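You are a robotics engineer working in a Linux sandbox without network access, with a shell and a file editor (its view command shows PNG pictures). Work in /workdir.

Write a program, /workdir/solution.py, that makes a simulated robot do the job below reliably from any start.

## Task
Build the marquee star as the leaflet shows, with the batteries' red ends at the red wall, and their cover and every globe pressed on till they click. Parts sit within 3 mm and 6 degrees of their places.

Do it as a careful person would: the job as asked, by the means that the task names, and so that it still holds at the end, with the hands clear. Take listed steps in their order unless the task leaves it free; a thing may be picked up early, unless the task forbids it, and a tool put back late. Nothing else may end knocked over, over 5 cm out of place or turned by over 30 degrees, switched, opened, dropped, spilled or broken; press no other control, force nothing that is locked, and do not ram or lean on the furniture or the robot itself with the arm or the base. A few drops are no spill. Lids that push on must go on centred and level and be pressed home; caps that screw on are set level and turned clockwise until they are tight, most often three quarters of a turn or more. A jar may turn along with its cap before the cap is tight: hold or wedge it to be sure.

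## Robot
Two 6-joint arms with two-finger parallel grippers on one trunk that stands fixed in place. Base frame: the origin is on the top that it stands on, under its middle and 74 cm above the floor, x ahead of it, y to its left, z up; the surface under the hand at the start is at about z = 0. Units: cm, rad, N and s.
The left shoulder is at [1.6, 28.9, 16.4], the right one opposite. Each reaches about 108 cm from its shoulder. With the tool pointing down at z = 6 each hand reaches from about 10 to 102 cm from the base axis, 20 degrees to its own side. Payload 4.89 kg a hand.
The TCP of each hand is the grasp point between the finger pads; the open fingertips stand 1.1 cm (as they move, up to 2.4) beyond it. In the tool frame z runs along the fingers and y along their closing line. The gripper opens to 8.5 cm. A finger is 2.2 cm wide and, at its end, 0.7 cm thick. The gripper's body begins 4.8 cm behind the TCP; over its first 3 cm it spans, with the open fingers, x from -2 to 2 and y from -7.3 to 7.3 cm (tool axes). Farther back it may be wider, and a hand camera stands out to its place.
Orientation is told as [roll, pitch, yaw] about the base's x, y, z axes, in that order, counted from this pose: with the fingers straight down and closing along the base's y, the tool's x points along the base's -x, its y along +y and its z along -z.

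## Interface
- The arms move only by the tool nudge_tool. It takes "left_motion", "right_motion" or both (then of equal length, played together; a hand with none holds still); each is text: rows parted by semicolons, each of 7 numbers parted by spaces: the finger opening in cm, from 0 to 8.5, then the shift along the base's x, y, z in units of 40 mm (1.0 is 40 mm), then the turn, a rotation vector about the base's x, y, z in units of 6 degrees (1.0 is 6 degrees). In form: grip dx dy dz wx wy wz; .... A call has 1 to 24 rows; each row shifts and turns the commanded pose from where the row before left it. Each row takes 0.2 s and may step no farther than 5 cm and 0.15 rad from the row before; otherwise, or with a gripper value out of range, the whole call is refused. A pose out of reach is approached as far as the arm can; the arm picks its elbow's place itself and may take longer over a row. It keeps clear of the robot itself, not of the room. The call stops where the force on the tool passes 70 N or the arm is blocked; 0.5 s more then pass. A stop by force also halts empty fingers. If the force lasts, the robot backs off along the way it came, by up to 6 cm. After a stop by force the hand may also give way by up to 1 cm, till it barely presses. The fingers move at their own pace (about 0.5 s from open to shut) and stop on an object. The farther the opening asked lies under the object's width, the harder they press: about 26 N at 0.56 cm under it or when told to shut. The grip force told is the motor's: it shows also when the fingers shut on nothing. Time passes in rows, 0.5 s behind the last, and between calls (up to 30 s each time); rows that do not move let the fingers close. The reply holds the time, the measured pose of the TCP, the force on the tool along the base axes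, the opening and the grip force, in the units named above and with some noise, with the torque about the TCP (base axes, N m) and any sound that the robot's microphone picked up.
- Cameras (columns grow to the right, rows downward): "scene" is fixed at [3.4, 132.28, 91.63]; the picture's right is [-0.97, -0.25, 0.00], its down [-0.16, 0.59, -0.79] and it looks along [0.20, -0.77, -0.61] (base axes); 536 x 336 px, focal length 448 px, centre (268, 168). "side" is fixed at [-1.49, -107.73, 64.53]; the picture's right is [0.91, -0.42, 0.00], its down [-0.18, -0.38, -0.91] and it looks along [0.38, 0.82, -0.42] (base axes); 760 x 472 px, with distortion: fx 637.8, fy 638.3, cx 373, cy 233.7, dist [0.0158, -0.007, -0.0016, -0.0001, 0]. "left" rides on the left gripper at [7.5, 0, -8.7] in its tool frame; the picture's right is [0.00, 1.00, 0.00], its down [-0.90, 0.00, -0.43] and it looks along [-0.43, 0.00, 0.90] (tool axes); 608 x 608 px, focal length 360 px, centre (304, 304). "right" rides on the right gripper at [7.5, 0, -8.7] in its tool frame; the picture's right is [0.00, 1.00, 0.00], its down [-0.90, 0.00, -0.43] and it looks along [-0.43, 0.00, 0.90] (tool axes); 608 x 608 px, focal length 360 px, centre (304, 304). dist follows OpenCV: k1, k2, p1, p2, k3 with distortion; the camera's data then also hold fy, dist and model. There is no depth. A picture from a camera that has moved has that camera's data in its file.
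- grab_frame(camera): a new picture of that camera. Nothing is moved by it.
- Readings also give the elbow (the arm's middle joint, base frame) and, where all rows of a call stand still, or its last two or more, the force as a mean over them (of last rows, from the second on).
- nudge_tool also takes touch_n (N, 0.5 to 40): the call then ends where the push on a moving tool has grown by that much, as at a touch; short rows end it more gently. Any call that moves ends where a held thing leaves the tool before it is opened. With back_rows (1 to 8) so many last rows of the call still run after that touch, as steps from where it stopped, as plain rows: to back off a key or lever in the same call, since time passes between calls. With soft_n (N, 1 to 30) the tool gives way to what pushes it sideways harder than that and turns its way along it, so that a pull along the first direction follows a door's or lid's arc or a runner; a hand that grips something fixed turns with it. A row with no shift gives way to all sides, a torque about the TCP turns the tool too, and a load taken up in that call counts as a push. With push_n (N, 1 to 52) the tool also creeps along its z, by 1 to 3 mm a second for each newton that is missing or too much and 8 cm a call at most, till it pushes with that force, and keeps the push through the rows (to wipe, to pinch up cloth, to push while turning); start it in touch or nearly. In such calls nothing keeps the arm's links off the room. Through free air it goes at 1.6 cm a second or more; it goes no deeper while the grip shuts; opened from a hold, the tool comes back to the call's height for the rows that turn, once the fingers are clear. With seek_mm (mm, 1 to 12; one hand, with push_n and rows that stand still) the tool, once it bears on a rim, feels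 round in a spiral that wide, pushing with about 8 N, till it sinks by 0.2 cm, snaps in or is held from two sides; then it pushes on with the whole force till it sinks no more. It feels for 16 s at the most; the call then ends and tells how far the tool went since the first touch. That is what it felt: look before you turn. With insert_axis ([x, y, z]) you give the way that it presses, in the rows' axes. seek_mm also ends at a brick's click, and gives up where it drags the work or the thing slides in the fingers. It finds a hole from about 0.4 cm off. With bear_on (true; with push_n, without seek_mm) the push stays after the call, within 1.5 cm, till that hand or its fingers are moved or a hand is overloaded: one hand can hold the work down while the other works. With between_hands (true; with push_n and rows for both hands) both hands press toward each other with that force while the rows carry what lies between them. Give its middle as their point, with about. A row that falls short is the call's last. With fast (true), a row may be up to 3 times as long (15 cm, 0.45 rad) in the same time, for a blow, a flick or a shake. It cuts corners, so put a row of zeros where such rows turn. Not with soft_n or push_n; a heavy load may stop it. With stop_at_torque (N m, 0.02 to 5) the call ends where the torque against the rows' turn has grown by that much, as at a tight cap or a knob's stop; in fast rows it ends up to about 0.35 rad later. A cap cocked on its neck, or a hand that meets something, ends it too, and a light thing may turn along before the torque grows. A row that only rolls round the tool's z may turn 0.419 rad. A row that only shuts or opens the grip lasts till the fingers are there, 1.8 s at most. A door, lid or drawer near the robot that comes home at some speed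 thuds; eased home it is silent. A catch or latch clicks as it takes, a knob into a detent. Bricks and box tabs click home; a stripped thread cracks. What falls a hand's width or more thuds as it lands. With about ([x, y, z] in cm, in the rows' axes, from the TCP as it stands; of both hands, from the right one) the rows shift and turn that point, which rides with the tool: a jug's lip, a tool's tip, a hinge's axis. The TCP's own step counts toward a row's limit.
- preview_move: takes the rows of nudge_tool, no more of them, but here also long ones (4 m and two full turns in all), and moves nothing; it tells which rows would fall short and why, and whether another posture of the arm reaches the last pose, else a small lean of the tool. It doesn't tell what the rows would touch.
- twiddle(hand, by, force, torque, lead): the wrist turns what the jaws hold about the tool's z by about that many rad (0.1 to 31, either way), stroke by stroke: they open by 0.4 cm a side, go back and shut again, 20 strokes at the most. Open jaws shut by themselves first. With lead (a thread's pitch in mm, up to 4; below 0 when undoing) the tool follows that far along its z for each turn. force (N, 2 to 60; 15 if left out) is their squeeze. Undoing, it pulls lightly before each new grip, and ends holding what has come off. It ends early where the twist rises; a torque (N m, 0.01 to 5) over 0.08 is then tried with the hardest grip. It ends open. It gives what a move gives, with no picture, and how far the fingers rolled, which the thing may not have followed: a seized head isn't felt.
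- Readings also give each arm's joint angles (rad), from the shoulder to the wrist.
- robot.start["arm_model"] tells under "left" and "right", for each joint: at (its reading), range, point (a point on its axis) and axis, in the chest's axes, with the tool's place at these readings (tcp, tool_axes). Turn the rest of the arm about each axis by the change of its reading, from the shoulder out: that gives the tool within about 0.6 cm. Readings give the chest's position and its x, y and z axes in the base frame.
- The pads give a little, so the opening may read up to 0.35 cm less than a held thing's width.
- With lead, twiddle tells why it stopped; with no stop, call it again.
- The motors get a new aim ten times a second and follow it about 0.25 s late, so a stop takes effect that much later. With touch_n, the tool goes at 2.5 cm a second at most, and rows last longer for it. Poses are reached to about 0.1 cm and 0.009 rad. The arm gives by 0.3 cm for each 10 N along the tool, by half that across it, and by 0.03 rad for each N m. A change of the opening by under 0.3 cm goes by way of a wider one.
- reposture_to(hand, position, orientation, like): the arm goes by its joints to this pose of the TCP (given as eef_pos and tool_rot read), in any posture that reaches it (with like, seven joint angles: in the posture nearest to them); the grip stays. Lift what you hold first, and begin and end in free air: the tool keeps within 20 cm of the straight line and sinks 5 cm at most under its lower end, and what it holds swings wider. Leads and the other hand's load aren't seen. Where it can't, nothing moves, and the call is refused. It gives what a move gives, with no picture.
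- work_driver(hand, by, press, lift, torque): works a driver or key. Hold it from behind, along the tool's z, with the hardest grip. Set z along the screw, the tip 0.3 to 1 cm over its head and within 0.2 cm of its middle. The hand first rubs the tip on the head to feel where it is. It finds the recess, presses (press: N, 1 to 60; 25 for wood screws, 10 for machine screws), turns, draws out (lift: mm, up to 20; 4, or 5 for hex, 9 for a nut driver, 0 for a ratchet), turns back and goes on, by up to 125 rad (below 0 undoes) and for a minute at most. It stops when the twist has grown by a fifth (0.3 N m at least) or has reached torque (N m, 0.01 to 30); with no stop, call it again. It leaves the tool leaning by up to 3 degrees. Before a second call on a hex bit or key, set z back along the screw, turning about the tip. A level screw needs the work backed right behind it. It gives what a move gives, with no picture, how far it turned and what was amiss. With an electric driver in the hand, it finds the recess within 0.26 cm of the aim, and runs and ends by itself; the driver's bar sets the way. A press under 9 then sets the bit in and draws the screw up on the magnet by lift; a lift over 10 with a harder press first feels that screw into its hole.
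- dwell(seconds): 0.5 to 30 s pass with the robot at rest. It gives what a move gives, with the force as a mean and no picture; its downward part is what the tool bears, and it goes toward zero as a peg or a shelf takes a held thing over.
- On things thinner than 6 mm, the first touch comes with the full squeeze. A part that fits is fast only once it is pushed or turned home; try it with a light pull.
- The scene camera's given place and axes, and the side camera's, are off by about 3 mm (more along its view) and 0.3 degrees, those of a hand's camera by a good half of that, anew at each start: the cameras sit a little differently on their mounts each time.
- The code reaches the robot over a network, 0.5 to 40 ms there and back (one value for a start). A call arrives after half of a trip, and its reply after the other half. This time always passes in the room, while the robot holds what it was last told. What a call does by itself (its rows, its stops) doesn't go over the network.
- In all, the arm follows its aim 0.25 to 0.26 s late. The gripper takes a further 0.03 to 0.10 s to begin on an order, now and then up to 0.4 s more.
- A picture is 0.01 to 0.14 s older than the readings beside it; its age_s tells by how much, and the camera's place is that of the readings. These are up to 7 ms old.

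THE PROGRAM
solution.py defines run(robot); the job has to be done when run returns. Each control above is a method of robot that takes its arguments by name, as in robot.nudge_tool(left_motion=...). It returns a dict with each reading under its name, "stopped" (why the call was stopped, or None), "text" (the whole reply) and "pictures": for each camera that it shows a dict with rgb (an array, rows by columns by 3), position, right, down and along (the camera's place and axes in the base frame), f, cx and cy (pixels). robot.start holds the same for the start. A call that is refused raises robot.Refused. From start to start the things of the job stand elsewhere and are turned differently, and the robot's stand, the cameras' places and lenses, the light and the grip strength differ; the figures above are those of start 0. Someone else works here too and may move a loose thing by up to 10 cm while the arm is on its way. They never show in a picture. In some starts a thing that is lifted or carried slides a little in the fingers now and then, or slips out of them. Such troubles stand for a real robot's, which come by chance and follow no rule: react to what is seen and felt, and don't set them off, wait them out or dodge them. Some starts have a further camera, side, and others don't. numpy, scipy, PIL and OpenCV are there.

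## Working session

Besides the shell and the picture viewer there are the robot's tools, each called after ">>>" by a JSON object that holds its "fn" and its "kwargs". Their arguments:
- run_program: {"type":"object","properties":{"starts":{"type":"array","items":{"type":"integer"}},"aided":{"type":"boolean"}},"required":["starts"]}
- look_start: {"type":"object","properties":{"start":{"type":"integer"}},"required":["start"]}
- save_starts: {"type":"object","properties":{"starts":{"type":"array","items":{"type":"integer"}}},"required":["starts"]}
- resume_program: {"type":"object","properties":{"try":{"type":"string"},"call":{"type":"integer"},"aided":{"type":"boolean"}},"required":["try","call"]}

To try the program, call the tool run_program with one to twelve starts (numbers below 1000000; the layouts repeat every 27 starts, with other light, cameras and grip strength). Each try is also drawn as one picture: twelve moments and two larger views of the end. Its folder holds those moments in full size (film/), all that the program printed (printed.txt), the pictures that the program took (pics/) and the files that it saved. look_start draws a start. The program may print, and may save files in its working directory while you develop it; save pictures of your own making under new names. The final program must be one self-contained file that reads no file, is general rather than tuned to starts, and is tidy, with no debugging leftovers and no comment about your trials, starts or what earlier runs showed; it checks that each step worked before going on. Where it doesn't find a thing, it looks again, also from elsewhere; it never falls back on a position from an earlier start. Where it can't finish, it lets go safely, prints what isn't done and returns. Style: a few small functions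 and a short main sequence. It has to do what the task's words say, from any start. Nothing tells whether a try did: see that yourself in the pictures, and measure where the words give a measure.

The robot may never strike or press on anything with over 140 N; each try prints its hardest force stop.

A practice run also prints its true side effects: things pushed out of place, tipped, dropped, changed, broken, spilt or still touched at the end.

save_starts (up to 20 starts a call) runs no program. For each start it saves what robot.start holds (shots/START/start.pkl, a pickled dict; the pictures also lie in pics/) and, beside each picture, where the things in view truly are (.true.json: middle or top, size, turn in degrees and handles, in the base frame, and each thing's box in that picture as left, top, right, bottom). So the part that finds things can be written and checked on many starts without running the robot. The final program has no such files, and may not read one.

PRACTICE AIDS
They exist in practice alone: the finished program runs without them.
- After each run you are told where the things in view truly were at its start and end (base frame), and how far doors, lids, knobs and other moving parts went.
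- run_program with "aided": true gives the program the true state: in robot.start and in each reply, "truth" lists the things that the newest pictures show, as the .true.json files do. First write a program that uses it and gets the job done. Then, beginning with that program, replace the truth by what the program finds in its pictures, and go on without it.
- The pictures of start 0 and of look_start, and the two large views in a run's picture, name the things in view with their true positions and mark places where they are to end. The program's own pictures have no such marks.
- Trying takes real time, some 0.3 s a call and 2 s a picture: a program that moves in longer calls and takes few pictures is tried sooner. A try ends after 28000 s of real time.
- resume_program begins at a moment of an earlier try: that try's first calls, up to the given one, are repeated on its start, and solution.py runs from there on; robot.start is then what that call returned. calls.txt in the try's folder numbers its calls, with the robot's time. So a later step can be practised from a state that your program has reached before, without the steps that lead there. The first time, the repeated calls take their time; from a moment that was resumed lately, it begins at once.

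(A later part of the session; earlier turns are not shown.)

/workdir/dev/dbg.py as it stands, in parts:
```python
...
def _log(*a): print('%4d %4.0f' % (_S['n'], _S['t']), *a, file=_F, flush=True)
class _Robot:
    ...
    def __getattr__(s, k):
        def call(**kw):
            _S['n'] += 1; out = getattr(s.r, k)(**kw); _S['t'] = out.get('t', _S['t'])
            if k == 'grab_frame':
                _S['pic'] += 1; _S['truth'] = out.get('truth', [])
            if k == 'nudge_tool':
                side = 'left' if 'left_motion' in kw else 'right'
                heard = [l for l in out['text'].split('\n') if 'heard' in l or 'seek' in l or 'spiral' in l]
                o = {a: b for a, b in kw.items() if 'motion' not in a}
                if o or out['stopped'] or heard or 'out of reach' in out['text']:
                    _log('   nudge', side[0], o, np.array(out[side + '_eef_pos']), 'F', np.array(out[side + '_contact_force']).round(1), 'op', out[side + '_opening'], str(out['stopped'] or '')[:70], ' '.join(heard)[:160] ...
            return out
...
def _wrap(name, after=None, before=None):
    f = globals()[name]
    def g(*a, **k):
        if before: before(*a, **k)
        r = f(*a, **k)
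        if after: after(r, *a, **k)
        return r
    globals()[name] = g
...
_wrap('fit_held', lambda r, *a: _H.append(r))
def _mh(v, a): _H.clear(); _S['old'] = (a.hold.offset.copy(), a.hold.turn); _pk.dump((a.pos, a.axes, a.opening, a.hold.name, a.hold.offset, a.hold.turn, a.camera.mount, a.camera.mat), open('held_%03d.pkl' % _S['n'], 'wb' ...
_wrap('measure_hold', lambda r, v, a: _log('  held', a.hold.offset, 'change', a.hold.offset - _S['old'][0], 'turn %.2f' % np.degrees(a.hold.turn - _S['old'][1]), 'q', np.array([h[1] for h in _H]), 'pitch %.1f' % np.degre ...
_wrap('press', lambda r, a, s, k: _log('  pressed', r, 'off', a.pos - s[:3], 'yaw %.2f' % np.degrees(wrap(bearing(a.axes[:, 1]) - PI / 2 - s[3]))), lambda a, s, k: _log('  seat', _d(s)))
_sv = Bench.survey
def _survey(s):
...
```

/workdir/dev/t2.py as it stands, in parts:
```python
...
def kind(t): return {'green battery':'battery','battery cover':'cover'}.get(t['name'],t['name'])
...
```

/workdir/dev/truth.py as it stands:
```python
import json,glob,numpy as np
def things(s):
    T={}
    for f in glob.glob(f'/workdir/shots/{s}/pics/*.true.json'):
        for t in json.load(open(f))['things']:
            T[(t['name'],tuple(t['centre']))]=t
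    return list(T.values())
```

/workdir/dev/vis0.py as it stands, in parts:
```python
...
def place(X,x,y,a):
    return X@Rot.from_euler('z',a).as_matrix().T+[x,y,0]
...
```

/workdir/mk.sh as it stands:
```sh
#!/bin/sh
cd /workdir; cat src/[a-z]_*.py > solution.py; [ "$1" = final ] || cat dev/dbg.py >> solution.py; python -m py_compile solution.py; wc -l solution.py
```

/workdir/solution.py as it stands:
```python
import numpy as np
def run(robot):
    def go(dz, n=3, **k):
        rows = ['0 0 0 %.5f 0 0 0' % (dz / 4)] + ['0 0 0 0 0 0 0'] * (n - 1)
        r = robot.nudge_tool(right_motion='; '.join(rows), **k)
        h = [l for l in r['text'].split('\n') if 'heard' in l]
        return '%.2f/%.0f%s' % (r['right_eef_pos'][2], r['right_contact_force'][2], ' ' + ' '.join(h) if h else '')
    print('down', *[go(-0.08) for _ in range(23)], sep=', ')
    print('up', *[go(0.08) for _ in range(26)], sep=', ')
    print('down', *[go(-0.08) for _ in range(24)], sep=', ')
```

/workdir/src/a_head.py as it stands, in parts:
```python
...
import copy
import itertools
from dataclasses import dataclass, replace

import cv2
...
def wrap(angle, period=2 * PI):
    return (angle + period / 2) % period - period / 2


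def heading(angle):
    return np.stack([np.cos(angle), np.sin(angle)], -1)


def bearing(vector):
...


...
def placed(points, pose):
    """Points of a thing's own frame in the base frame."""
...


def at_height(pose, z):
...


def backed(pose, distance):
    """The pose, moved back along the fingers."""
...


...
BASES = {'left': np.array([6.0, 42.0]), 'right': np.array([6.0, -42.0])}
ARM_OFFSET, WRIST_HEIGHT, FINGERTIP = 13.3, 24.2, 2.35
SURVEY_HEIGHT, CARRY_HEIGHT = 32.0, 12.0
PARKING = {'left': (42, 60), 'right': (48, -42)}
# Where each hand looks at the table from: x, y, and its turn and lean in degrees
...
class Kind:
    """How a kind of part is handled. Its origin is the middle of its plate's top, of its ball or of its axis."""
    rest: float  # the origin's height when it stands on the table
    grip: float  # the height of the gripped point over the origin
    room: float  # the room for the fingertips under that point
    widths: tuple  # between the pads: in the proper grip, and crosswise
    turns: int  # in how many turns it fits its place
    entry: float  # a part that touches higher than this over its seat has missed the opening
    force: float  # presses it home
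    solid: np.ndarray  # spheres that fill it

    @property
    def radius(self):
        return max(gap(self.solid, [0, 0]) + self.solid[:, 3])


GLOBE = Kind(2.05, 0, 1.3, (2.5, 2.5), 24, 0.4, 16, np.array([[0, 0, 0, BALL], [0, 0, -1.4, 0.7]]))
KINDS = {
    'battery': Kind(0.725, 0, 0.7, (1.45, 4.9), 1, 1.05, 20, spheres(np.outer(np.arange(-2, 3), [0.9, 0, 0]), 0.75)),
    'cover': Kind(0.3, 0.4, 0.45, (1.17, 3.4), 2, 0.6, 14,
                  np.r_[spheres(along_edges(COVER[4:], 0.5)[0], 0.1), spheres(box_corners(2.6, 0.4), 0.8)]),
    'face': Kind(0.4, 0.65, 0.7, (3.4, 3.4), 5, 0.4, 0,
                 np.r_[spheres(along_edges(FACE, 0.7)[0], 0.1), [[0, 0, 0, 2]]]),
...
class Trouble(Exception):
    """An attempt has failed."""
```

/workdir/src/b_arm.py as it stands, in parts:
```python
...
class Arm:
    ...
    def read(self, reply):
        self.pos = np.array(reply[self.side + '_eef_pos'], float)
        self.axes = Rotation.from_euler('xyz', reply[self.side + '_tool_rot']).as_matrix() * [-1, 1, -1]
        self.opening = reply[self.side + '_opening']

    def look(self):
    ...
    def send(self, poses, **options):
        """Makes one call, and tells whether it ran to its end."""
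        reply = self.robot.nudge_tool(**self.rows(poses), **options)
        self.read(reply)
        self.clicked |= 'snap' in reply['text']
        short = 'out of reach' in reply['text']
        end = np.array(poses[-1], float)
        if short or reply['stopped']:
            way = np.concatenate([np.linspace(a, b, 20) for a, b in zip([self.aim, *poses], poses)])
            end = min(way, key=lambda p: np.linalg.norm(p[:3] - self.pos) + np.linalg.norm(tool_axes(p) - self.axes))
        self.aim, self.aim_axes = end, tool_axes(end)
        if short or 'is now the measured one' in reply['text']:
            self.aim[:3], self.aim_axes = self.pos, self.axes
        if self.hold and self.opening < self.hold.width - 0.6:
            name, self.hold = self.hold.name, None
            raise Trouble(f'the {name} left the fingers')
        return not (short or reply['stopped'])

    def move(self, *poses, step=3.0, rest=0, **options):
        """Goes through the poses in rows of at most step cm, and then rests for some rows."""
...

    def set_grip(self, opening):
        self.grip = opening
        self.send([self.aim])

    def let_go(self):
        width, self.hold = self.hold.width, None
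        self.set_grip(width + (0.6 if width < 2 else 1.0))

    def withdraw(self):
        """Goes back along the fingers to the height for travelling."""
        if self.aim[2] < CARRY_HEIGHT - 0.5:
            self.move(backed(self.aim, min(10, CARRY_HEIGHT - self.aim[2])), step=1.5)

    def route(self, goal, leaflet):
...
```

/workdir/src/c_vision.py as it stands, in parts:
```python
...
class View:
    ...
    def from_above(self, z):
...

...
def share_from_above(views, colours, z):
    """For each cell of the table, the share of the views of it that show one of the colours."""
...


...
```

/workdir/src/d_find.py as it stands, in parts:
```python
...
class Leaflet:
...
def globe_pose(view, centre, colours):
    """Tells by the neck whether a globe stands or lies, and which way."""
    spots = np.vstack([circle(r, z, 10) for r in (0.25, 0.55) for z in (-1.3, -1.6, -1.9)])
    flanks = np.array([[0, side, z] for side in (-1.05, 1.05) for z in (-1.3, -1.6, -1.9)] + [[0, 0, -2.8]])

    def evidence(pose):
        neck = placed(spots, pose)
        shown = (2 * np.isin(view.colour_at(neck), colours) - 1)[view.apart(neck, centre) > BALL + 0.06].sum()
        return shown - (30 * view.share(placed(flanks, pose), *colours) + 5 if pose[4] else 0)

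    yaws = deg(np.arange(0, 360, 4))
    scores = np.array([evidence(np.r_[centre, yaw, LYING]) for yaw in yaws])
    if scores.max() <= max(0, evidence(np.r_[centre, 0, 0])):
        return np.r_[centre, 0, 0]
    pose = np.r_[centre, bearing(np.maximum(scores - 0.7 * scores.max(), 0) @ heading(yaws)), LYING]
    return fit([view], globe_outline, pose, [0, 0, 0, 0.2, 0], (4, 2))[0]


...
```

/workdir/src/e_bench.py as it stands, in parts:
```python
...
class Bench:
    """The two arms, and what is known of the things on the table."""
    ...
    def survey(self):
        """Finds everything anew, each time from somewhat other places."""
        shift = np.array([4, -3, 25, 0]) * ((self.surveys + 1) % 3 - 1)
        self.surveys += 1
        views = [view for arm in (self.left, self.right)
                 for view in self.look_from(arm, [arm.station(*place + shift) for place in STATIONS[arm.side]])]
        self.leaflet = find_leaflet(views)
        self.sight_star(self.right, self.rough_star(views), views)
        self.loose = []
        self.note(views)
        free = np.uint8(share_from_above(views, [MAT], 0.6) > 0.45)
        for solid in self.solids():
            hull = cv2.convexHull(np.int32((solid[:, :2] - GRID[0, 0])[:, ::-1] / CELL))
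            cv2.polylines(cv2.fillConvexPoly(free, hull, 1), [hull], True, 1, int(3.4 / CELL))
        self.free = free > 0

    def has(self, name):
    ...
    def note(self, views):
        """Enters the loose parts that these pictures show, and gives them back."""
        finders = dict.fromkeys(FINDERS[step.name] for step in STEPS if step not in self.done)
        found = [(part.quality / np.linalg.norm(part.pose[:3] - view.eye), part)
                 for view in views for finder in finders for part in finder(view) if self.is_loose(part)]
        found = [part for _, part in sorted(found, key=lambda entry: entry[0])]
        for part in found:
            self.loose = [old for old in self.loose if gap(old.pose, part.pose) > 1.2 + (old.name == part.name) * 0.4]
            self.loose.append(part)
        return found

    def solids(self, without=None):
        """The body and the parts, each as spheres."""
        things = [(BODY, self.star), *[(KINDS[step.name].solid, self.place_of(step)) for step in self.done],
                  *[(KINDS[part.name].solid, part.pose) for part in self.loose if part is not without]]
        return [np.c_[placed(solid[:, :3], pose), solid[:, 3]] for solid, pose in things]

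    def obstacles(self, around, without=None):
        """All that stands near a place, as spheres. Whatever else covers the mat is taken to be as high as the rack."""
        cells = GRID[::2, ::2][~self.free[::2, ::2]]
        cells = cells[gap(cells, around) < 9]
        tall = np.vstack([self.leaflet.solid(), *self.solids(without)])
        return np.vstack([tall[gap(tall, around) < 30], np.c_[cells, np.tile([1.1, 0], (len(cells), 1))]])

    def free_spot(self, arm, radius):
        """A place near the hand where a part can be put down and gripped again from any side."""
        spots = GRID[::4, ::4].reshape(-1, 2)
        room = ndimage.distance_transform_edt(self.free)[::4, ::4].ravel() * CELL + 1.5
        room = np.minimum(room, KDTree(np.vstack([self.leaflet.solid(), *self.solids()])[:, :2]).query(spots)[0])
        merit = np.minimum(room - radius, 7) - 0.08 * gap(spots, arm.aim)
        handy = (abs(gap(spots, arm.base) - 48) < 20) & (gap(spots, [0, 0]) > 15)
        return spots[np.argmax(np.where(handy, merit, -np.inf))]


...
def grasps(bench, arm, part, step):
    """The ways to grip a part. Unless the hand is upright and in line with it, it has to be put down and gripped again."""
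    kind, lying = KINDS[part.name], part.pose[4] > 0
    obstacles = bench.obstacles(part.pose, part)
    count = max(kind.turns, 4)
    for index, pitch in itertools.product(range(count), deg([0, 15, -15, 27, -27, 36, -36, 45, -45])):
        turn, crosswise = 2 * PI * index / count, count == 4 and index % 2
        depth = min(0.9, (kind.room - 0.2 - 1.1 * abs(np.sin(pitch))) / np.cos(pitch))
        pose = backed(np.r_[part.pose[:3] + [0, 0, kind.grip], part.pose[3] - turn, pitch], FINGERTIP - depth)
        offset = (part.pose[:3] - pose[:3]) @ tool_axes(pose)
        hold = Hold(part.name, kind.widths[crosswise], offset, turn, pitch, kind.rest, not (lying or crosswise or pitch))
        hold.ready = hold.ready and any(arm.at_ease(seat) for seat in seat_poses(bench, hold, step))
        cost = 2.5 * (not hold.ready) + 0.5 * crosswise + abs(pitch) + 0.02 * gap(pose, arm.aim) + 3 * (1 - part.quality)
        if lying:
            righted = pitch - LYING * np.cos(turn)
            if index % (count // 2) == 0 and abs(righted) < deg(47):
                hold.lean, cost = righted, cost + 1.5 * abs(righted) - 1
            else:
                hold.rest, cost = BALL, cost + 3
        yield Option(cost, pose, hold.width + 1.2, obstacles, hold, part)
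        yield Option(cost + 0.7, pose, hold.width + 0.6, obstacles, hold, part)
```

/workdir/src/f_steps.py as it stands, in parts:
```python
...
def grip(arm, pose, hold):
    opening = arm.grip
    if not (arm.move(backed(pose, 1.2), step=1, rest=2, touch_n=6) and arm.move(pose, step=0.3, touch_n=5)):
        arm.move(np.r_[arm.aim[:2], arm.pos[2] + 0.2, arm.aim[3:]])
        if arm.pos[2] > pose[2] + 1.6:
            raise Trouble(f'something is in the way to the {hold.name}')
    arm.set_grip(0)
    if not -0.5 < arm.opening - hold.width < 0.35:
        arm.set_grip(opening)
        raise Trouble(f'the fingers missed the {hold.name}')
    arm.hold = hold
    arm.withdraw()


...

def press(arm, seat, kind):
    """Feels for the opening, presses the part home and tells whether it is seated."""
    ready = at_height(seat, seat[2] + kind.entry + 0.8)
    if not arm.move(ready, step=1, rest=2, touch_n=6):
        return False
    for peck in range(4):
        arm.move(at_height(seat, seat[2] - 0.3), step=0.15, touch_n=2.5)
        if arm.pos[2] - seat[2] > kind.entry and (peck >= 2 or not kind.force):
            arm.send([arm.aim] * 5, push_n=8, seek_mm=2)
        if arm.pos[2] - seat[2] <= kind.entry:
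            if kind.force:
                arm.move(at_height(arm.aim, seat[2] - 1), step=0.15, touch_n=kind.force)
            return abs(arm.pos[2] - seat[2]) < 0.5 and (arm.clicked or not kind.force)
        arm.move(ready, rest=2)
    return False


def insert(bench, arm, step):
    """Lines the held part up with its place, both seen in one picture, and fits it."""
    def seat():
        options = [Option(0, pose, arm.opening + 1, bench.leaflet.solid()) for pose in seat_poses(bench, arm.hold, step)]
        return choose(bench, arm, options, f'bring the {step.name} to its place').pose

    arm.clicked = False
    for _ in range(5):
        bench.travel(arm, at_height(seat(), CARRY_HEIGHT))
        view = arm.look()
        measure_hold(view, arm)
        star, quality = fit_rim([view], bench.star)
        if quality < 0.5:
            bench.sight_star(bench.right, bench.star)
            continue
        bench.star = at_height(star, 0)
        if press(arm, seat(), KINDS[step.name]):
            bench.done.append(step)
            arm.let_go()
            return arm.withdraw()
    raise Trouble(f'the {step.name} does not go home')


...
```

View /workdir/v/a.png

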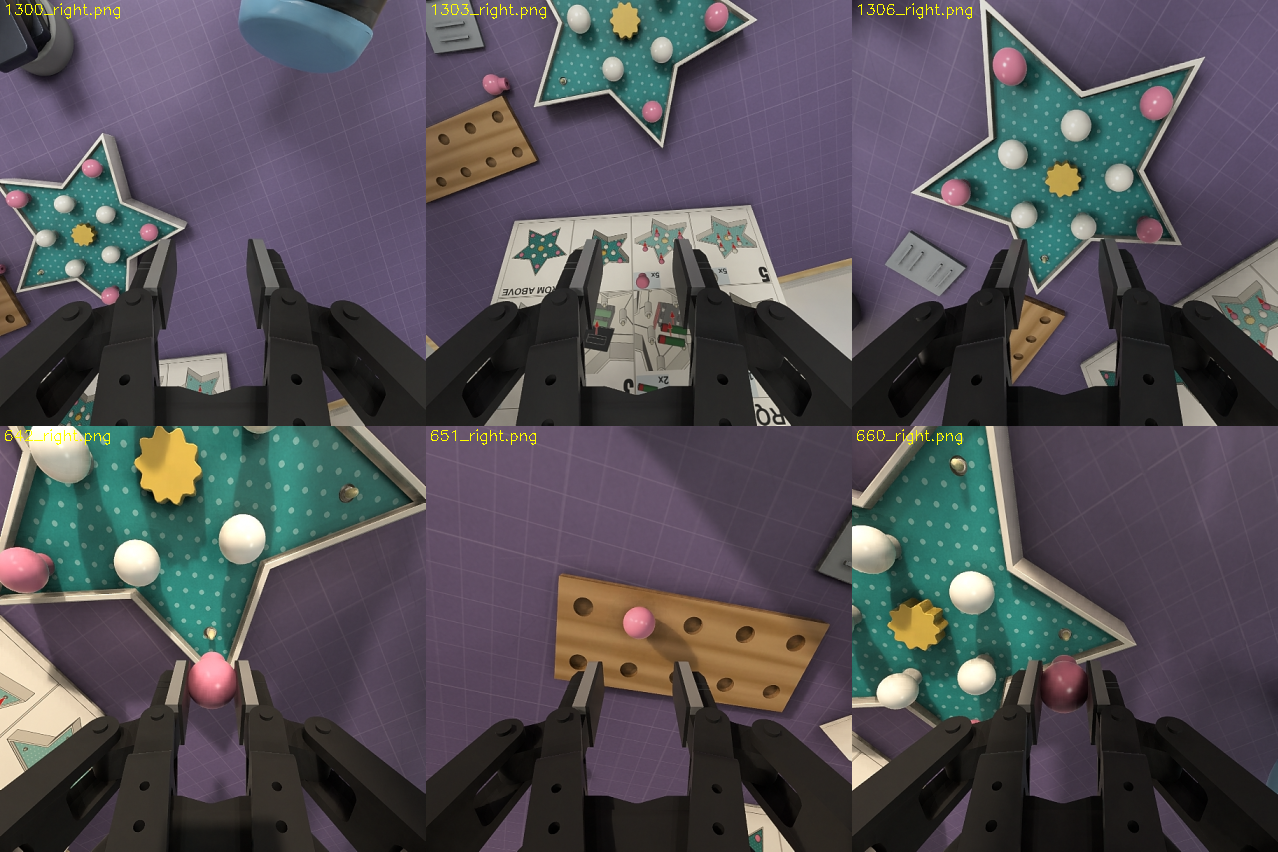

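```bash
cd /workdir; cp -r src dev/src_016; python - <<'E'
import re
def sub(f, a, b):
    s = open(f).read(); assert s.count(a) == 1, (f, a, s.count(a)); open(f, 'w').write(s.replace(a, b))
A, B, C, D, E_, F = ['src/' + n + '.py' for n in ('a_head', 'b_arm', 'c_vision', 'd_find', 'e_bench', 'f_steps')]
sub(A, "import itertools\n", "import itertools\nimport re\n")
sub(A, "    force: float  # presses it home\n", "    force: float  # the most that it is pressed with, in N\n")
sub(A, "GLOBE = Kind(2.05, 0, 1.3, (2.5, 2.5), 24, 0.4, 16,", "GLOBE = Kind(2.05, 0, 1.3, (2.5, 3.35), 24, 0.35, 17,")
sub(A, "(1.45, 4.9), 1, 1.05, 20,", "(1.45, 4.9), 1, 1.05, 28,")
sub(A, "(1.17, 3.4), 2, 0.6, 14,", "(1.17, 3.4), 2, 0.6, 20,")
sub(A, "(3.4, 3.4), 5, 0.4, 0,", "(3.4, 3.4), 5, 0.25, 5,")
sub(A, "ARM_OFFSET, WRIST_HEIGHT, FINGERTIP = 13.3, 24.2, 2.35\n", "ARM_OFFSET, WRIST_HEIGHT, FINGERTIP = 13.3, 24.2, 2.35\nGIVE = 0.03  # cm that the arm yields for each newton\n")

sub(B, "        self.opening = reply[self.side + '_opening']\n", "        self.opening, self.push = reply[self.side + '_opening'], reply[self.side + '_contact_force'][2]\n")
sub(B, "        self.clicked |= 'snap' in reply['text']\n", "        for sound in re.findall('snap|pop', reply['text'].partition('heard:')[2]):\n            self.clicked = sound == 'snap'\n")
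sub(B, "self.opening < self.hold.width - 0.6:", "self.opening < KINDS[self.hold.name].widths[0] - 0.6:")
sub(B, """    def set_grip(self, opening):""", """    def trim(self):
        \"\"\"Counts half of the hand's drift sideways and in turn to the commanded pose, so the next row makes up for it.\"\"\"
        drift = Rotation.from_matrix(self.axes @ self.aim_axes.T).as_rotvec()
        self.aim_axes = Rotation.from_rotvec(drift / 2).as_matrix() @ self.aim_axes
        self.aim[:2] = (self.aim[:2] + self.pos[:2]) / 2

    def set_grip(self, opening):""")
sub(B, """        width, self.hold = self.hold.width, None
        self.set_grip(width + (0.6 if width < 2 else 1.0))
""", """        \"\"\"Takes off most of the push, and opens the fingers a little.\"\"\"
        if self.push > 6:
            self.move(backed(self.aim, GIVE * (self.push - 4)))
        self.hold = None
        self.set_grip(self.opening + (0.6 if self.opening < 2 else 1.0))
""")
sub(B, """        \"\"\"Goes back along the fingers to the height for travelling.\"\"\"
        if self.aim[2] < CARRY_HEIGHT - 0.5:
            self.move(backed(self.aim, min(10, CARRY_HEIGHT - self.aim[2])), step=1.5)
""", """        \"\"\"Goes back along the fingers, and up to the height for travelling.\"\"\"
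        if self.aim[2] < CARRY_HEIGHT - 0.5:
            clear = backed(self.aim, np.clip(9 - self.aim[2], 0, 5))
            self.move(clear, at_height(clear, CARRY_HEIGHT), step=1.5)
""")

sub(D, """    \"\"\"Tells by the neck whether a globe stands or lies, and which way.\"\"\"""", """    \"\"\"Tells by its neck and its height whether a globe stands or lies, and which way.\"\"\"""")
sub(D, """    if scores.max() <= max(0, evidence(np.r_[centre, 0, 0])):
        return np.r_[centre, 0, 0]
    pose = np.r_[centre, bearing(np.maximum(scores - 0.7 * scores.max(), 0) @ heading(yaws)), LYING]
""", """    if scores.max() <= evidence(np.r_[centre, 0, 0]) + 50 * np.clip(centre[2] - 1.65, -0.4, 0.4):
        return np.r_[centre, 0, 0]
    pose = np.r_[centre, bearing(np.exp((scores - scores.max()) / 5) @ heading(yaws)), LYING]
""")

sub(E_, """        self.loose = []
        self.note(views)
        free = np.uint8(share_from_above(views, [MAT], 0.6) > 0.45)
        for solid in self.solids():
            hull = cv2.convexHull(np.int32((solid[:, :2] - GRID[0, 0])[:, ::-1] / CELL))
            cv2.polylines(cv2.fillConvexPoly(free, hull, 1), [hull], True, 1, int(3.4 / CELL))
        self.free = free > 0
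""", """        self.loose, self.free = [], np.zeros(GRID.shape[:2], np.uint8)
        self.note(views)
""")
sub(E_, """            self.loose.append(part)
        return found
""", """            self.loose.append(part)
        for view in views:
            self.free |= ndimage.binary_opening(view.from_above(0) == MAT, iterations=2)
        for solid in self.solids():
            hull = cv2.convexHull(np.int32((solid[:, :2] - GRID[0, 0])[:, ::-1] / CELL))
            cv2.polylines(cv2.fillConvexPoly(self.free, hull, 1), [hull], True, 1, int(3 / CELL))
        return found
""")
sub(E_, """        \"\"\"Enters the loose parts that these pictures show, and gives them back.\"\"\"""", """        \"\"\"Enters the bare mat and the loose parts that these pictures show, and gives those parts back.\"\"\"""")
sub(E_, """        cells = GRID[::2, ::2][~self.free[::2, ::2]]
        cells = cells[gap(cells, around) < 9]
""", """        cells = GRID[::2, ::2][self.free[::2, ::2] == 0]
        cells = cells[(gap(cells, around) < 9) & (around[2] < 1.7)]
""")
sub(E_, "(gap(spots, [0, 0]) > 15)", "(spots[:, 0] > 15) & (abs(spots[:, 1] - 5) < 58)")
sub(E_, """        turn, crosswise = 2 * PI * index / count, count == 4 and index % 2
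        depth = min(0.9, (kind.room - 0.2 - 1.1 * abs(np.sin(pitch))) / np.cos(pitch))
        pose = backed(np.r_[part.pose[:3] + [0, 0, kind.grip], part.pose[3] - turn, pitch], FINGERTIP - depth)
""", """        turn = 2 * PI * index / count
        crosswise = bool((count == 4 or lying) and abs(np.sin(turn)) > 0.6)
        point = placed([0, 0, -0.35 if lying and crosswise else kind.grip], part.pose)
        depth = min(0.9, (kind.room - 0.2 - 1.1 * abs(np.sin(pitch))) / np.cos(pitch))
        pose = backed(np.r_[point, part.pose[3] - turn, pitch], FINGERTIP - depth)
""")

sub(F, """    if not -0.5 < arm.opening - hold.width < 0.35:""", """    if not KINDS[hold.name].widths[0] - 0.5 < arm.opening < hold.width + 0.35:""")
s = open(F).read()
i, j = s.index('def press('), s.index('def insert(')
s = s[:i] + '''def lower(arm, seat, kind):
    """Lowers the held part in small steps till it clicks or bears; tells whether it has entered its place."""
    for _ in range(30):
        inside = arm.pos[2] < seat[2] + kind.entry
        if arm.clicked or arm.push > (kind.force if inside else 4) or arm.pos[2] < seat[2] - 0.5:
            break
        if not inside:
            arm.trim()
        arm.send([at_height(arm.aim if inside else seat, arm.aim[2] - 0.12)] * 3)
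    return inside


def press(arm, seat, name):
    """Brings the held part down on its seat, and tells whether it is home. The face has no click."""
    kind, arm.clicked = KINDS[name], False
    for attempt in range(3):
        if not arm.move(at_height(seat, seat[2] + kind.entry + 1.2), step=1, rest=2, touch_n=6):
            return False
        inside = lower(arm, seat, kind)
        if not inside and attempt == 2:
            arm.send([arm.aim] * 5, push_n=8, seek_mm=2)
            inside = lower(arm, seat, kind)
        if inside:
            return arm.clicked or (name == 'face' and arm.push > 3)
    return False


''' + s[j:]
open(F, 'w').write(s)
sub(F, """    arm.clicked = False
    for _ in range(5):""", """    for _ in range(5):""")
sub(F, """        if press(arm, seat(), KINDS[step.name]):
            bench.done.append(step)
            arm.let_go()
            return arm.withdraw()
""", """        if press(arm, seat(), step.name):
            arm.let_go()
            arm.withdraw()
            if not (arm.clicked or step.name == 'face'):
                raise Trouble(f'the {step.name} came off again')
            return bench.done.append(step)
""")
G = 'dev/dbg.py'
sub(G, "if o or out['stopped'] or heard", "if _S.get('low') is not None and not o: _S['low'].append('%+.2f,%+.2f,%+.1f z%.2f/%.0f%s' % (*(np.array(out[side + '_eef_pos']) - _S['seat'][:3])[:2], np.degrees(wrap(out[side + '_tool_rot'][2] - _S['seat'][3])), out[side + '_eef_pos'][2] - _S['seat'][2], out[side + '_contact_force'][2], ' '.join(heard)[6:]))\n                elif o or out['stopped'] or heard")
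sub(G, "_pk.dump((a.pos, a.axes, a.opening, a.hold.name, a.hold.offset, a.hold.turn, a.camera.mount, a.camera.mat), open('held_%03d.pkl' % _S['n'], 'wb'))", "a.hold.name in ('battery', 'cover', 'face') and _pk.dump((a.pos, a.axes, a.opening, a.hold.name, a.hold.offset, a.hold.turn, a.camera.mount, a.camera.mat, _S['lastpic']), open('held_%03d.pkl' % _S['n'], 'wb'))")
sub(G, "_S['pic'] += 1;", "_S['pic'] += 1; _S['lastpic'] = out['pictures'][kw['camera']];")
sub(G, "_sv = Bench.survey", """def _lb(a, s, k): _S['low'] = []; _S['seat'] = s
def _la(r, a, s, k): _log('  lower', r, ' | '.join(_S['low'])); _S['low'] = None
_wrap('lower', _la, _lb)
_sg = Arm.set_grip
def _setgrip(s, o): _sg(s, o); o or _log('   shut', s.opening, s.pos)
Arm.set_grip = _setgrip
_sv = Bench.survey""")
E
./mk.sh; cat dev/lib.py | head -50; sed -n 1,60p dev/t2.py
```

```text
1076 solution.py
import sys,os; sys.path.insert(0,'/workdir/dev')
import glob
for f in sorted(glob.glob('/workdir/src/[a-d]_*.py')): exec(compile(open(f).read(),f,'exec'))
from data import *
np.set_printoptions(suppress=True,precision=3,linewidth=170)
PAL=np.array([(130,60,100),(200,100,255),(200,200,200),(40,120,200),(0,0,255),(0,255,0),(200,200,0),(0,0,0)],np.uint8)
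def views(d,sel=lambda l:True):
    cams={'left':Camera(),'right':Camera()}; L=[l for l in load(d) if sel(l)]
    for l in L: l['view']=View(pic(l),cams[l['side']],l['opening'])
    return L
DIRS=sorted(glob.glob('/workdir/runs/01[23]_start*'),key=lambda d:int(d.split('start')[1]))
exec(open('/workdir/dev/lib.py').read())
import time
from truth import things
from multiprocessing import Pool
def kind(t): return {'green battery':'battery','battery cover':'cover'}.get(t['name'],t['name'])
def tpose(t):
    c=np.array(t['centre']); k=kind(t)
    if 'globe' in k and not t['tilt']: c[2]=2.05 if c[2]<1.9 else 2.65
    if k=='battery': c[2]=.725
    if k=='cover': c[2]=.3
    return c
def one(d):
    out=[]; n=int(d.split('start')[1])
    L=views(d,lambda l:l['side']=='right'); m=np.load(d+'/mount.npy')
    for l in L: l['view'].camera.mount=m; l['view'].set_mount(m)
    T=[t for t in things(n%27) if kind(t) in('battery','cover','pink globe','white globe')]
    lt=[t for t in things(n%27) if 'leaflet' in t['name']][0]; ly=deg(lt['yaw']+90); leaf=Leaflet(np.r_[np.array(lt['centre'][:2])-9.65*heading(ly),0,ly,0])
    seen={i:0 for i in range(len(T))}; t0=time.time(); E=[]; ES=[]
    for j,l in enumerate(L):
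        v=l['view']; P=[*find_globes(v),*find_batteries(v),*find_covers(v)]
        hit=False
        for p in P:
            dd=[np.linalg.norm(v.on_level(p.pose[:3],tpose(t)[2])[:2]-tpose(t)[:2])+(kind(t)!=p.name)*9 for t in T]; i=int(np.argmin(dd)); t=T[i]
            if not -.7<p.pose[2]<7.5: continue
            if dd[i]>1.0: out.append('  FALSE %d %s %s %s q%.2f%s'%(j,l['tag'][:6],p.name,p.pose[:3].round(1),p.quality,' leaf' if leaf.own(p.pose)[0]>-1 and abs(leaf.own(p.pose)[1])<22 else '')); continue
            if l['tag']=='survey': seen[i]+=1; ES.append(p.pose[2]-tpose(t)[2])
            if 'globe' in p.name and bool(p.pose[4])!=bool(t['tilt']) and l['tag']=='survey': out.append('  tilt? %d %s %s'%(j,p.name,p.pose))
            if 'target' in l and gap(l['target']['centre'],t['centre'])<.5:
                hit=True; e=p.pose[:3]-tpose(t); ey=np.degrees(wrap(p.pose[3]-deg(t['yaw']),PI if p.name=='cover' else 2*PI))
                if 'globe' in p.name and bool(p.pose[4])!=bool(t['tilt']): out.append('  TILT %d %s %s'%(j,p.name,p.pose))
                if t['tilt'] and 'globe' in p.name: out.append('  lying %d %s yaw %.0f truth %.0f z %.2f'%(j,e,np.degrees(p.pose[3]),t['yaw'],p.pose[2]))
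                else: E.append((p.name,*(v.on_level(p.pose[:3],tpose(t)[2])-tpose(t))[:2],e[2],0 if 'globe' in p.name else ey,p.quality))
        if 'target' in l and not hit: out.append('  MISS %d %s %s'%(j,l['tag'],l['file']))
    out.insert(0,'%s seen %s zstd %.2f %.2f %.0fs'%(d[-7:],list(seen.values()),np.mean(ES),np.std(ES),time.time()-t0))
    for i in seen:
        if not seen[i]: out.append('  UNSEEN %s %s'%(T[i]['name'],T[i]['centre']))
    return out,E
if __name__=='__main__':
    D=[d for d in DIRS if len(sys.argv)<2 or d.split('start')[1] in sys.argv[1:]]
    with Pool(2) as p: R=p.map(one,D)
    for o,_ in R:
        o=[l for l in o if not l.endswith(' leaf')]; f=[l for l in o if 'FALSE' in l]; t=[l for l in o if 'tilt?' in l]
        print('\n'.join([l for l in o if l not in f and l not in t]+f[:4])); print('   nfalse',len(f),'ntilt',len(t))
    E=sum([e for _,e in R],[])
    for k in('battery','cover','pink globe','white globe'):
        a=np.array([e[1:] for e in E if e[0]==k])
        if len(a): print(k,len(a),'mean',a.mean(0),'std',a.std(0),'min',a.min(0),'max',a.max(0))
```

```bash
cd /workdir; python dev/t2.py 2>&1 | grep -v "FALSE" | cut -c1-140
```

```text
_start1 seen [3, 3, 5, 4, 5, 5, 4, 2, 4, 2, 2, 5, 6] zstd -0.09 0.17 27s
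   nfalse 0 ntilt 0
_start2 seen [3, 2, 7, 4, 6, 3, 5, 4, 3, 4, 5, 5, 3] zstd -0.12 0.17 30s
  lying 16 [-0.035  0.219  0.161] yaw 91 truth -5 z 1.36
   nfalse 0 ntilt 3
_start4 seen [2, 3, 3, 3, 3, 4, 3, 5, 2, 3, 4, 5, 2] zstd -0.02 0.40 24s
   nfalse 0 ntilt 2
_start5 seen [2, 2, 4, 4, 5, 3, 4, 5, 3, 6, 3, 4, 4] zstd -0.14 0.16 26s
   nfalse 0 ntilt 4
_start7 seen [3, 3, 4, 3, 4, 3, 6, 3, 2, 2, 9, 2, 6] zstd 0.27 0.30 34s
   nfalse 0 ntilt 0
start10 seen [1, 2, 6, 4, 4, 3, 3, 3, 3, 5, 3, 3, 6] zstd -0.17 0.22 24s
  lying 12 [ 0.002 -0.379  0.098] yaw -106 truth -148 z 1.30
  lying 16 [ 0.12  -0.409  0.119] yaw -83 truth -42 z 1.32
   nfalse 0 ntilt 1
start12 seen [3, 2, 4, 3, 6, 3, 7, 2, 4, 5, 4, 3, 8] zstd -0.04 0.22 31s
   nfalse 0 ntilt 3
start15 seen [3, 3, 4, 2, 2, 6, 5, 4, 3, 2, 2, 4, 4] zstd -0.13 0.38 25s
  lying 13 [ 0.277 -0.067  0.258] yaw -10 truth -83 z 1.46
   nfalse 0 ntilt 0
start16 seen [5, 2, 2, 4, 3, 3, 2, 5, 2, 4, 5, 3, 4] zstd -0.15 0.19 22s
  lying 20 [ 0.069 -0.344  0.082] yaw -86 truth -170 z 1.28
   nfalse 0 ntilt 0
start17 seen [3, 3, 4, 4, 4, 4, 4, 6, 2, 6, 2, 2, 3] zstd -0.09 0.23 22s
   nfalse 0 ntilt 2
start18 seen [1, 4, 3, 4, 4, 5, 4, 4, 5, 4, 3, 4, 6] zstd -0.17 0.27 25s
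  lying 13 [-0.214 -0.087  0.199] yaw -139 truth -53 z 1.40
   nfalse 0 ntilt 3
start19 seen [3, 2, 7, 3, 5, 5, 5, 2, 3, 5, 5, 2, 3] zstd -0.08 0.28 22s
   nfalse 0 ntilt 1
start25 seen [3, 4, 3, 3, 6, 5, 5, 2, 5, 1, 3, 3, 2] zstd -0.10 0.28 23s
  lying 12 [-0.257 -0.069  0.224] yaw 174 truth 42 z 1.42
   nfalse 0 ntilt 0
start26 seen [4, 4, 3, 2, 5, 4, 8, 4, 4, 5, 8, 4, 7] zstd 0.18 0.19 26s
  lying 16 [-0.311  0.096  0.134] yaw 159 truth 64 z 1.33
   nfalse 0 ntilt 1
battery 28 mean [ 0.016  0.029 -0.     0.026  0.978] std [0.067 0.078 0.    0.528 0.071] min [-0.108 -0.106 -0.    -1.312  0.667] max [0.186
cover 15 mean [ 0.021  0.011 -0.021 -0.003  0.999] std [0.052 0.075 0.043 0.291 0.002] min [-0.084 -0.158 -0.083 -0.679  0.995] max [0.126 0
pink globe 60 mean [ 0.032  0.005 -0.003  0.     0.993] std [0.054 0.062 0.062 0.    0.018] min [-0.064 -0.111 -0.14   0.     0.922] max [0.
white globe 72 mean [0.021 0.013 0.028 0.    0.989] std [0.057 0.053 0.066 0.    0.021] min [-0.112 -0.111 -0.107  0.     0.912] max [0.151 
```

>>> {"fn": "run_program", "kwargs": {"starts": [27,29,32,46,51,52]}}

```text
start 27: the program ran to its end; ended at 612 s after 334 calls; force stops 0; side effects: none; picture: runs/019_start27/film.png
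truly, at the start (base frame, cm): marquee star middle [31.8, 16.0, 2.4], turned -95.0 degrees; star face middle [38.6, 56.2, 0.9], turned -85.0 degrees; green battery middle [23.9, -26.6, 0.7], turned -60.0 degrees; green battery middle [47.3, -20.2, 0.7], turned -78.0 degrees; battery cover middle [10.3, -16.7, 0.5], turned 11.0 degrees; pink globe middle [31.8, -6.7, 2.2], turned -86.0 degrees; white globe middle [32.1, -11.5, 2.2], turned -86.0 degrees; pink globe middle [27.3, -20.2, 1.2], turned -164.0 degrees; white globe middle [32.4, -16.3, 2.2], turned -86.0 degrees; pink globe middle [45.7, -4.3, 1.6], turned -50.0 degrees; white globe middle [33.0, -25.9, 2.2], turned -86.0 degrees; pink globe middle [45.9, -12.5, 1.6], turned -93.0 degrees; white globe middle [38.2, -20.7, 2.2], turned -86.0 degrees; pink globe middle [43.7, -31.2, 1.6], turned 151.0 degrees; white globe middle [37.9, -15.9, 2.2], turned -86.0 degrees; star leaflet middle [64.0, 2.3, 13.3], turned -80.0 degrees
truly, at the end (base frame, cm): marquee star middle [31.8, 16.0, 2.4], turned -95.0 degrees; star face middle [38.6, 56.2, 0.9], turned -85.0 degrees; green battery middle [23.9, -26.6, 0.7], turned -60.0 degrees; green battery middle [28.9, 16.3, 1.7], turned -95.0 degrees; battery cover middle [10.3, -16.7, 0.5], turned 11.0 degrees; pink globe middle [31.8, -6.7, 2.2], turned -86.0 degrees; white globe middle [32.1, -11.5, 2.2], turned -86.0 degrees; pink globe middle [27.3, -20.2, 1.2], turned -164.0 degrees; white globe middle [32.4, -16.3, 2.2], turned -86.0 degrees; pink globe middle [45.7, -4.3, 1.6], turned -50.0 degrees; white globe middle [33.0, -25.9, 2.2], turned -86.0 degrees; pink globe middle [45.9, -12.5, 1.6], turned -93.0 degrees; white globe middle [38.2, -20.7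, 2.2], turned -86.0 degrees; pink globe middle [43.7, -31.2, 1.6], turned 151.0 degrees; white globe middle [37.9, -15.9, 2.2], turned -86.0 degrees; globe holder middle [35.1, -16.1, 0.6], turned -86.0 degrees
Fitting a battery: there is no way to grip a battery.
Fitting a battery: there is no way to grip a battery.
Fitting a battery: there is no way to grip a battery.
Fitting a battery: there is no way to grip a battery.
Fitting a battery: there is no way to grip a battery.
Fitting a battery: there is no way to grip a battery.
Not fitted: battery, cover, face, white globe, white globe, white globe, white globe, white globe, pink globe, pink globe, pink globe, pink globe, pink globe.

start 29: the program ran to its end; ended at 787 s after 495 calls; force stops 1, the hardest at 70 N; side effects: none; picture: runs/019_start29/film.png
truly, at the start (base frame, cm): marquee star middle [36.3, 4.0, 2.4], turned 176.0 degrees; star face middle [32.3, 44.3, 0.9], turned 29.0 degrees; green battery middle [12.3, -27.2, 0.7], turned -139.0 degrees; green battery middle [5.4, -9.3, 0.7], turned 60.0 degrees; battery cover middle [22.8, -29.0, 0.5], turned -92.0 degrees; pink globe middle [28.8, -16.7, 1.6], turned 166.0 degrees; white globe middle [32.9, -21.9, 2.2], turned -90.0 degrees; pink globe middle [29.7, -33.4, 1.6], turned -95.0 degrees; white globe middle [32.9, -26.7, 2.2], turned -90.0 degrees; pink globe middle [38.5, -11.9, 1.2], turned -5.0 degrees; white globe middle [34.4, -44.3, 1.6], turned -147.0 degrees; pink globe middle [48.8, -18.7, 1.6], turned 43.0 degrees; white globe middle [38.4, -31.5, 2.2], turned -90.0 degrees; pink globe middle [38.4, -36.3, 2.2], turned -90.0 degrees; white globe middle [46.2, -31.1, 1.6], turned 157.0 degrees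; star leaflet middle [64.7, 12.4, 13.3], turned -94.0 degrees
truly, at the end (base frame, cm): marquee star middle [36.4, 4.1, 2.4], turned 176.0 degrees; star face middle [32.3, 44.3, 0.9], turned 29.0 degrees; green battery middle [36.6, 7.0, 1.7], turned 176.0 degrees; battery cover middle [36.5, 5.6, 3.0], turned 176.0 degrees; pink globe middle [28.8, -16.7, 1.6], turned 166.0 degrees; white globe middle [32.9, -21.9, 2.2], turned -90.0 degrees; pink globe middle [29.7, -33.4, 1.6], turned -95.0 degrees; white globe middle [32.9, -26.7, 2.2], turned -90.0 degrees; pink globe middle [38.5, -11.9, 1.2], turned -5.0 degrees; white globe middle [34.4, -44.3, 1.6], turned -147.0 degrees; pink globe middle [48.8, -18.7, 1.6], turned 43.0 degrees; white globe middle [38.4, -31.5, 2.2], turned -90.0 degrees; pink globe middle [38.4, -36.3, 2.2], turned -90.0 degrees; white globe middle [46.2, -31.1, 1.6], turned 157.0 degrees; globe holder middle [35.6, -26.7, 0.6], turned -90.0 degrees
Fitting a cover: the cover came off again.
Fitting a cover: the red wall is not in sight.
Fitting a cover: the red wall is not in sight.
Fitting a cover: the red wall is not in sight.
Fitting a cover: the red wall is not in sight.
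Fitting a cover: the red wall is not in sight.
Not fitted: cover, face, white globe, white globe, white globe, white globe, white globe, pink globe, pink globe, pink globe, pink globe, pink globe.

start 32: the program ran to its end; ended at 723 s after 361 calls; force stops 0; side effects: none; picture: runs/019_start32/film.png
truly, at the start (base frame, cm): marquee star middle [39.6, 4.7, 2.4], turned -88.0 degrees; star face middle [29.0, 38.4, 0.9], turned -101.0 degrees; green battery middle [6.9, -7.2, 0.7], turned -9.0 degrees; green battery middle [20.8, 12.9, 0.7], turned -72.0 degrees; battery cover middle [12.6, -27.0, 0.5], turned 65.0 degrees; pink globe middle [16.8, -11.4, 1.6], turned 158.0 degrees; white globe middle [32.8, -21.9, 2.2], turned -90.0 degrees; pink globe middle [29.7, -34.1, 1.6], turned 116.0 degrees; white globe middle [32.8, -26.7, 2.2], turned -90.0 degrees; pink globe middle [50.9, -14.2, 1.6], turned 16.0 degrees; white globe middle [24.9, -39.1, 1.6], turned -35.0 degrees; pink globe middle [44.4, -15.3, 1.6], turned 132.0 degrees; white globe middle [58.4, -29.3, 1.6], turned -14.0 degrees; pink globe middle [39.3, -45.6, 1.6], turned -21.0 degrees; white globe middle [44.1, -26.6, 1.6], turned -101.0 degrees; star leaflet middle [66.1, -0.4, 13.3], turned -89.0 degrees
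truly, at the end (base frame, cm): marquee star middle [39.6, 4.7, 2.4], turned -88.0 degrees; star face middle [29.0, 38.4, 0.9], turned -101.0 degrees; green battery middle [18.2, 2.0, 0.7], turned 60.0 degrees; white globe middle [32.8, -21.9, 2.2], turned -90.0 degrees; pink globe middle [29.7, -34.1, 1.6], turned 116.0 degrees; white globe middle [32.8, -26.7, 2.2], turned -90.0 degrees; pink globe middle [50.9, -14.2, 1.6], turned 16.0 degrees; white globe middle [24.9, -39.1, 1.6], turned -35.0 degrees; pink globe middle [44.4, -15.3, 1.6], turned 132.0 degrees; white globe middle [58.4, -29.3, 1.6], turned -14.0 degrees; pink globe middle [39.3, -45.6, 1.6], turned -21.0 degrees; white globe middle [44.1, -26.6, 1.6], turned -101.0 degrees; globe holder middle [35.6, -26.7, 0.6], turned -90.0 degrees
Fitting a battery: the battery sits badly in the fingers.
Fitting a battery: the battery sits badly in the fingers.
Fitting a battery: the battery sits badly in the fingers.
Fitting a battery: the battery sits badly in the fingers.
Fitting a battery: the fingers missed the battery.
Fitting a battery: the battery sits badly in the fingers.
Not fitted: battery, battery, cover, face, white globe, white globe, white globe, white globe, white globe, pink globe, pink globe, pink globe, pink globe, pink globe.

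start 46: the program ran to its end; ended at 1175 s after 851 calls; force stops 0; side effects: none; picture: runs/019_start46/film.png
truly, at the start (base frame, cm): marquee star middle [22.1, 11.5, 2.4], turned 0.0 degrees; star face middle [44.3, 48.4, 0.9], turned -171.0 degrees; green battery middle [39.9, 9.7, 0.7], turned 105.0 degrees; green battery middle [30.3, -38.0, 0.7], turned 90.0 degrees; battery cover middle [16.8, -28.5, 0.5], turned 109.0 degrees; pink globe middle [40.7, 0.2, 1.6], turned 11.0 degrees; white globe middle [32.8, -16.9, 2.2], turned -90.0 degrees; pink globe middle [32.8, -26.5, 2.2], turned -90.0 degrees; white globe middle [14.5, -17.2, 1.6], turned 32.0 degrees; pink globe middle [45.1, -6.7, 1.6], turned -77.0 degrees; white globe middle [26.8, -26.7, 1.6], turned 57.0 degrees; pink globe middle [43.6, -21.2, 1.6], turned 3.0 degrees; white globe middle [38.3, -26.5, 2.2], turned -90.0 degrees; pink globe middle [50.5, -31.2, 1.6], turned -2.0 degrees; white globe middle [38.3, -21.7, 2.2], turned -90.0 degrees; star leaflet middle [61.2, -2.1, 13.3], turned -99.0 degrees
truly, at the end (base frame, cm): marquee star middle [22.0, 11.2, 2.4], turned 0.0 degrees; star face middle [20.7, 10.1, 4.5], turned 72.0 degrees; green battery middle [22.0, 8.3, 1.7], turned 0.0 degrees; green battery middle [22.0, 11.1, 1.7], turned 0.0 degrees; battery cover middle [22.0, 9.7, 3.0], turned 0.0 degrees; pink globe middle [22.0, 20.0, 5.6], turned 60.0 degrees; white globe middle [22.0, 4.5, 5.6], turned -45.0 degrees; pink globe middle [15.9, 1.4, 5.6], turned -30.0 degrees; white globe middle [17.1, 8.1, 5.6], turned 46.0 degrees; pink globe middle [12.2, 12.9, 5.6], turned -31.0 degrees; white globe middle [25.1, 13.9, 5.6], turned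 116.0 degrees; pink globe middle [28.0, 1.4, 5.6], turned 32.0 degrees; white globe middle [19.0, 13.9, 5.6], turned -75.0 degrees; pink globe middle [31.8, 12.9, 5.6], turned 42.0 degrees; white globe middle [27.0, 8.1, 5.6], turned -45.0 degrees; globe holder middle [35.6, -21.7, 0.6], turned -90.0 degrees
Fitting a pink globe: there is no way to bring the pink globe to its place.
Fitting a pink globe: there is no way to bring the pink globe to its place.
Fitting a pink globe: there is no way to bring the pink globe to its place.
The star is built.

start 51: the program ran to its end; ended at 97 s after 183 calls; force stops 0; side effects: star cell is still touched; picture: runs/019_start51/film.png
truly, at the start (base frame, cm): marquee star middle [35.6, 22.2, 2.4], turned -88.0 degrees; star face middle [44.3, 57.4, 0.9], turned 0.0 degrees; green battery middle [16.7, 12.5, 0.7], turned 24.0 degrees; green battery middle [56.0, 5.0, 0.7], turned -92.0 degrees; battery cover middle [12.6, -10.4, 0.5], turned -48.0 degrees; pink globe middle [31.5, 3.2, 1.6], turned 84.0 degrees; white globe middle [24.7, -13.4, 1.2], turned 58.0 degrees; pink globe middle [32.8, -16.5, 2.2], turned -90.0 degrees; white globe middle [32.8, -11.7, 2.2], turned -90.0 degrees; pink globe middle [47.8, 1.2, 1.6], turned 115.0 degrees; white globe middle [20.6, -25.5, 1.6], turned 143.0 degrees; pink globe middle [44.9, -11.7, 1.6], turned 97.0 degrees; white globe middle [50.5, -17.0, 1.6], turned 14.0 degrees; pink globe middle [28.5, -29.5, 1.6], turned 180.0 degrees; white globe middle [38.3, -11.7, 2.2], turned -90.0 degrees; star leaflet middle [68.9, 15.9, 13.3], turned -89.0 degrees
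truly, at the end (base frame, cm): marquee star middle [35.6, 22.2, 2.4], turned -88.0 degrees; star face middle [44.3, 57.4, 0.9], turned 0.0 degrees; green battery middle [16.8, 12.4, 10.2], turned 24.0 degrees; green battery middle [56.0, 5.0, 0.7], turned -92.0 degrees; battery cover middle [12.6, -10.4, 0.5], turned -48.0 degrees; pink globe middle [31.5, 3.2, 1.6], turned 84.0 degrees; white globe middle [24.7, -13.4, 1.2], turned 58.0 degrees; pink globe middle [32.8, -16.5, 2.2], turned -90.0 degrees; white globe middle [32.8, -11.7, 2.2], turned -90.0 degrees; pink globe middle [47.8, 1.2, 1.6], turned 115.0 degrees; white globe middle [20.6, -25.5, 1.6], turned 143.0 degrees; pink globe middle [44.9, -11.7, 1.6], turned 97.0 degrees; white globe middle [50.5, -17.0, 1.6], turned 14.0 degrees; pink globe middle [28.5, -29.5, 1.6], turned 180.0 degrees; white globe middle [38.3, -11.7, 2.2], turned -90.0 degrees; battery rest middle [23.1, -3.0, 0.5], turned -90.0 degrees
Fitting a battery: there is no way to bring the battery to its place.
Fitting a battery: there is no way to put the battery down.
Fitting a battery: there is no way to put the battery down.
Fitting a battery: there is no way to put the battery down.
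Fitting a battery: there is no way to put the battery down.
Fitting a battery: there is no way to put the battery down.
Not fitted: battery, battery, cover, face, white globe, white globe, white globe, white globe, white globe, pink globe, pink globe, pink globe, pink globe, pink globe.

start 52: the program ran to its end; ended at 1244 s after 1002 calls; force stops 0; side effects: none; picture: runs/019_start52/film.png
truly, at the start (base frame, cm): marquee star middle [32.1, 13.2, 2.4], turned -94.0 degrees; star face middle [28.3, 49.9, 0.9], turned -95.0 degrees; green battery middle [11.0, -6.9, 0.7], turned 41.0 degrees; green battery middle [41.0, -34.5, 0.7], turned 169.0 degrees; battery cover middle [24.3, -21.0, 0.5], turned 82.0 degrees; pink globe middle [28.7, -7.3, 1.2], turned 42.0 degrees; white globe middle [32.8, -11.9, 2.2], turned -90.0 degrees; pink globe middle [32.8, -21.5, 2.2], turned -90.0 degrees; white globe middle [32.8, -16.7, 2.2], turned -90.0 degrees; pink globe middle [44.2, -8.6, 1.6], turned 48.0 degrees; white globe middle [32.8, -26.3, 2.2], turned -90.0 degrees; pink globe middle [56.1, -8.3, 1.6], turned -102.0 degrees; white globe middle [48.3, -24.7, 1.6], turned 75.0 degrees; pink globe middle [49.6, -32.6, 1.6], turned 8.0 degrees; white globe middle [50.0, -9.1, 1.6], turned 73.0 degrees; star leaflet middle [63.9, 19.0, 13.3], turned -77.0 degrees
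truly, at the end (base frame, cm): marquee star middle [31.8, 13.3, 2.4], turned -93.0 degrees; star face middle [30.6, 12.0, 4.5], turned -165.0 degrees; green battery middle [31.6, 13.3, 1.7], turned -93.0 degrees; battery cover middle [30.3, 13.4, 3.0], turned 86.0 degrees; pink globe middle [28.7, -7.3, 1.2], turned 42.0 degrees; white globe middle [29.0, 18.4, 5.6], turned -79.0 degrees; pink globe middle [22.3, 19.9, 5.6], turned -19.0 degrees; white globe middle [28.4, 8.6, 5.6], turned -78.0 degrees; pink globe middle [40.6, 12.8, 5.6], turned 59.0 degrees; white globe middle [34.7, 16.2, 5.6], turned -79.0 degrees; pink globe middle [34.0, 23.0, 5.6], turned -60.0 degrees; white globe middle [34.3, 10.1, 5.6], turned 117.0 degrees; pink globe middle [49.6, -32.6, 1.6], turned 8.0 degrees; white globe middle [25.1, 13.7, 5.6], turned 102.0 degrees; battery rest middle [23.1, -8.0, 0.5], turned -90.0 degrees; star leaflet middle [63.9, 19.0, 13.3], turned -77.0 degrees
Fitting a pink globe: there is no way to bring the pink globe to its place.
Fitting a pink globe: there is no way to bring the pink globe to its place.
Fitting a pink globe: there is no way to bring the pink globe to its place.
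Fitting a pink globe: there is no way to bring the pink globe to its place.
Fitting a pink globe: there is no way to bring the pink globe to its place.
Fitting a pink globe: there is no way to grip a pink globe.
Fitting a pink globe: the right hand was stopped on its way.
Fitting a pink globe: the right hand was stopped on its way.
Fitting a pink globe: the right hand was stopped on its way.
Fitting a pink globe: the right hand was stopped on its way.
Fitting a pink globe: the right hand was stopped on its way.
Not fitted: pink globe, pink globe.
```

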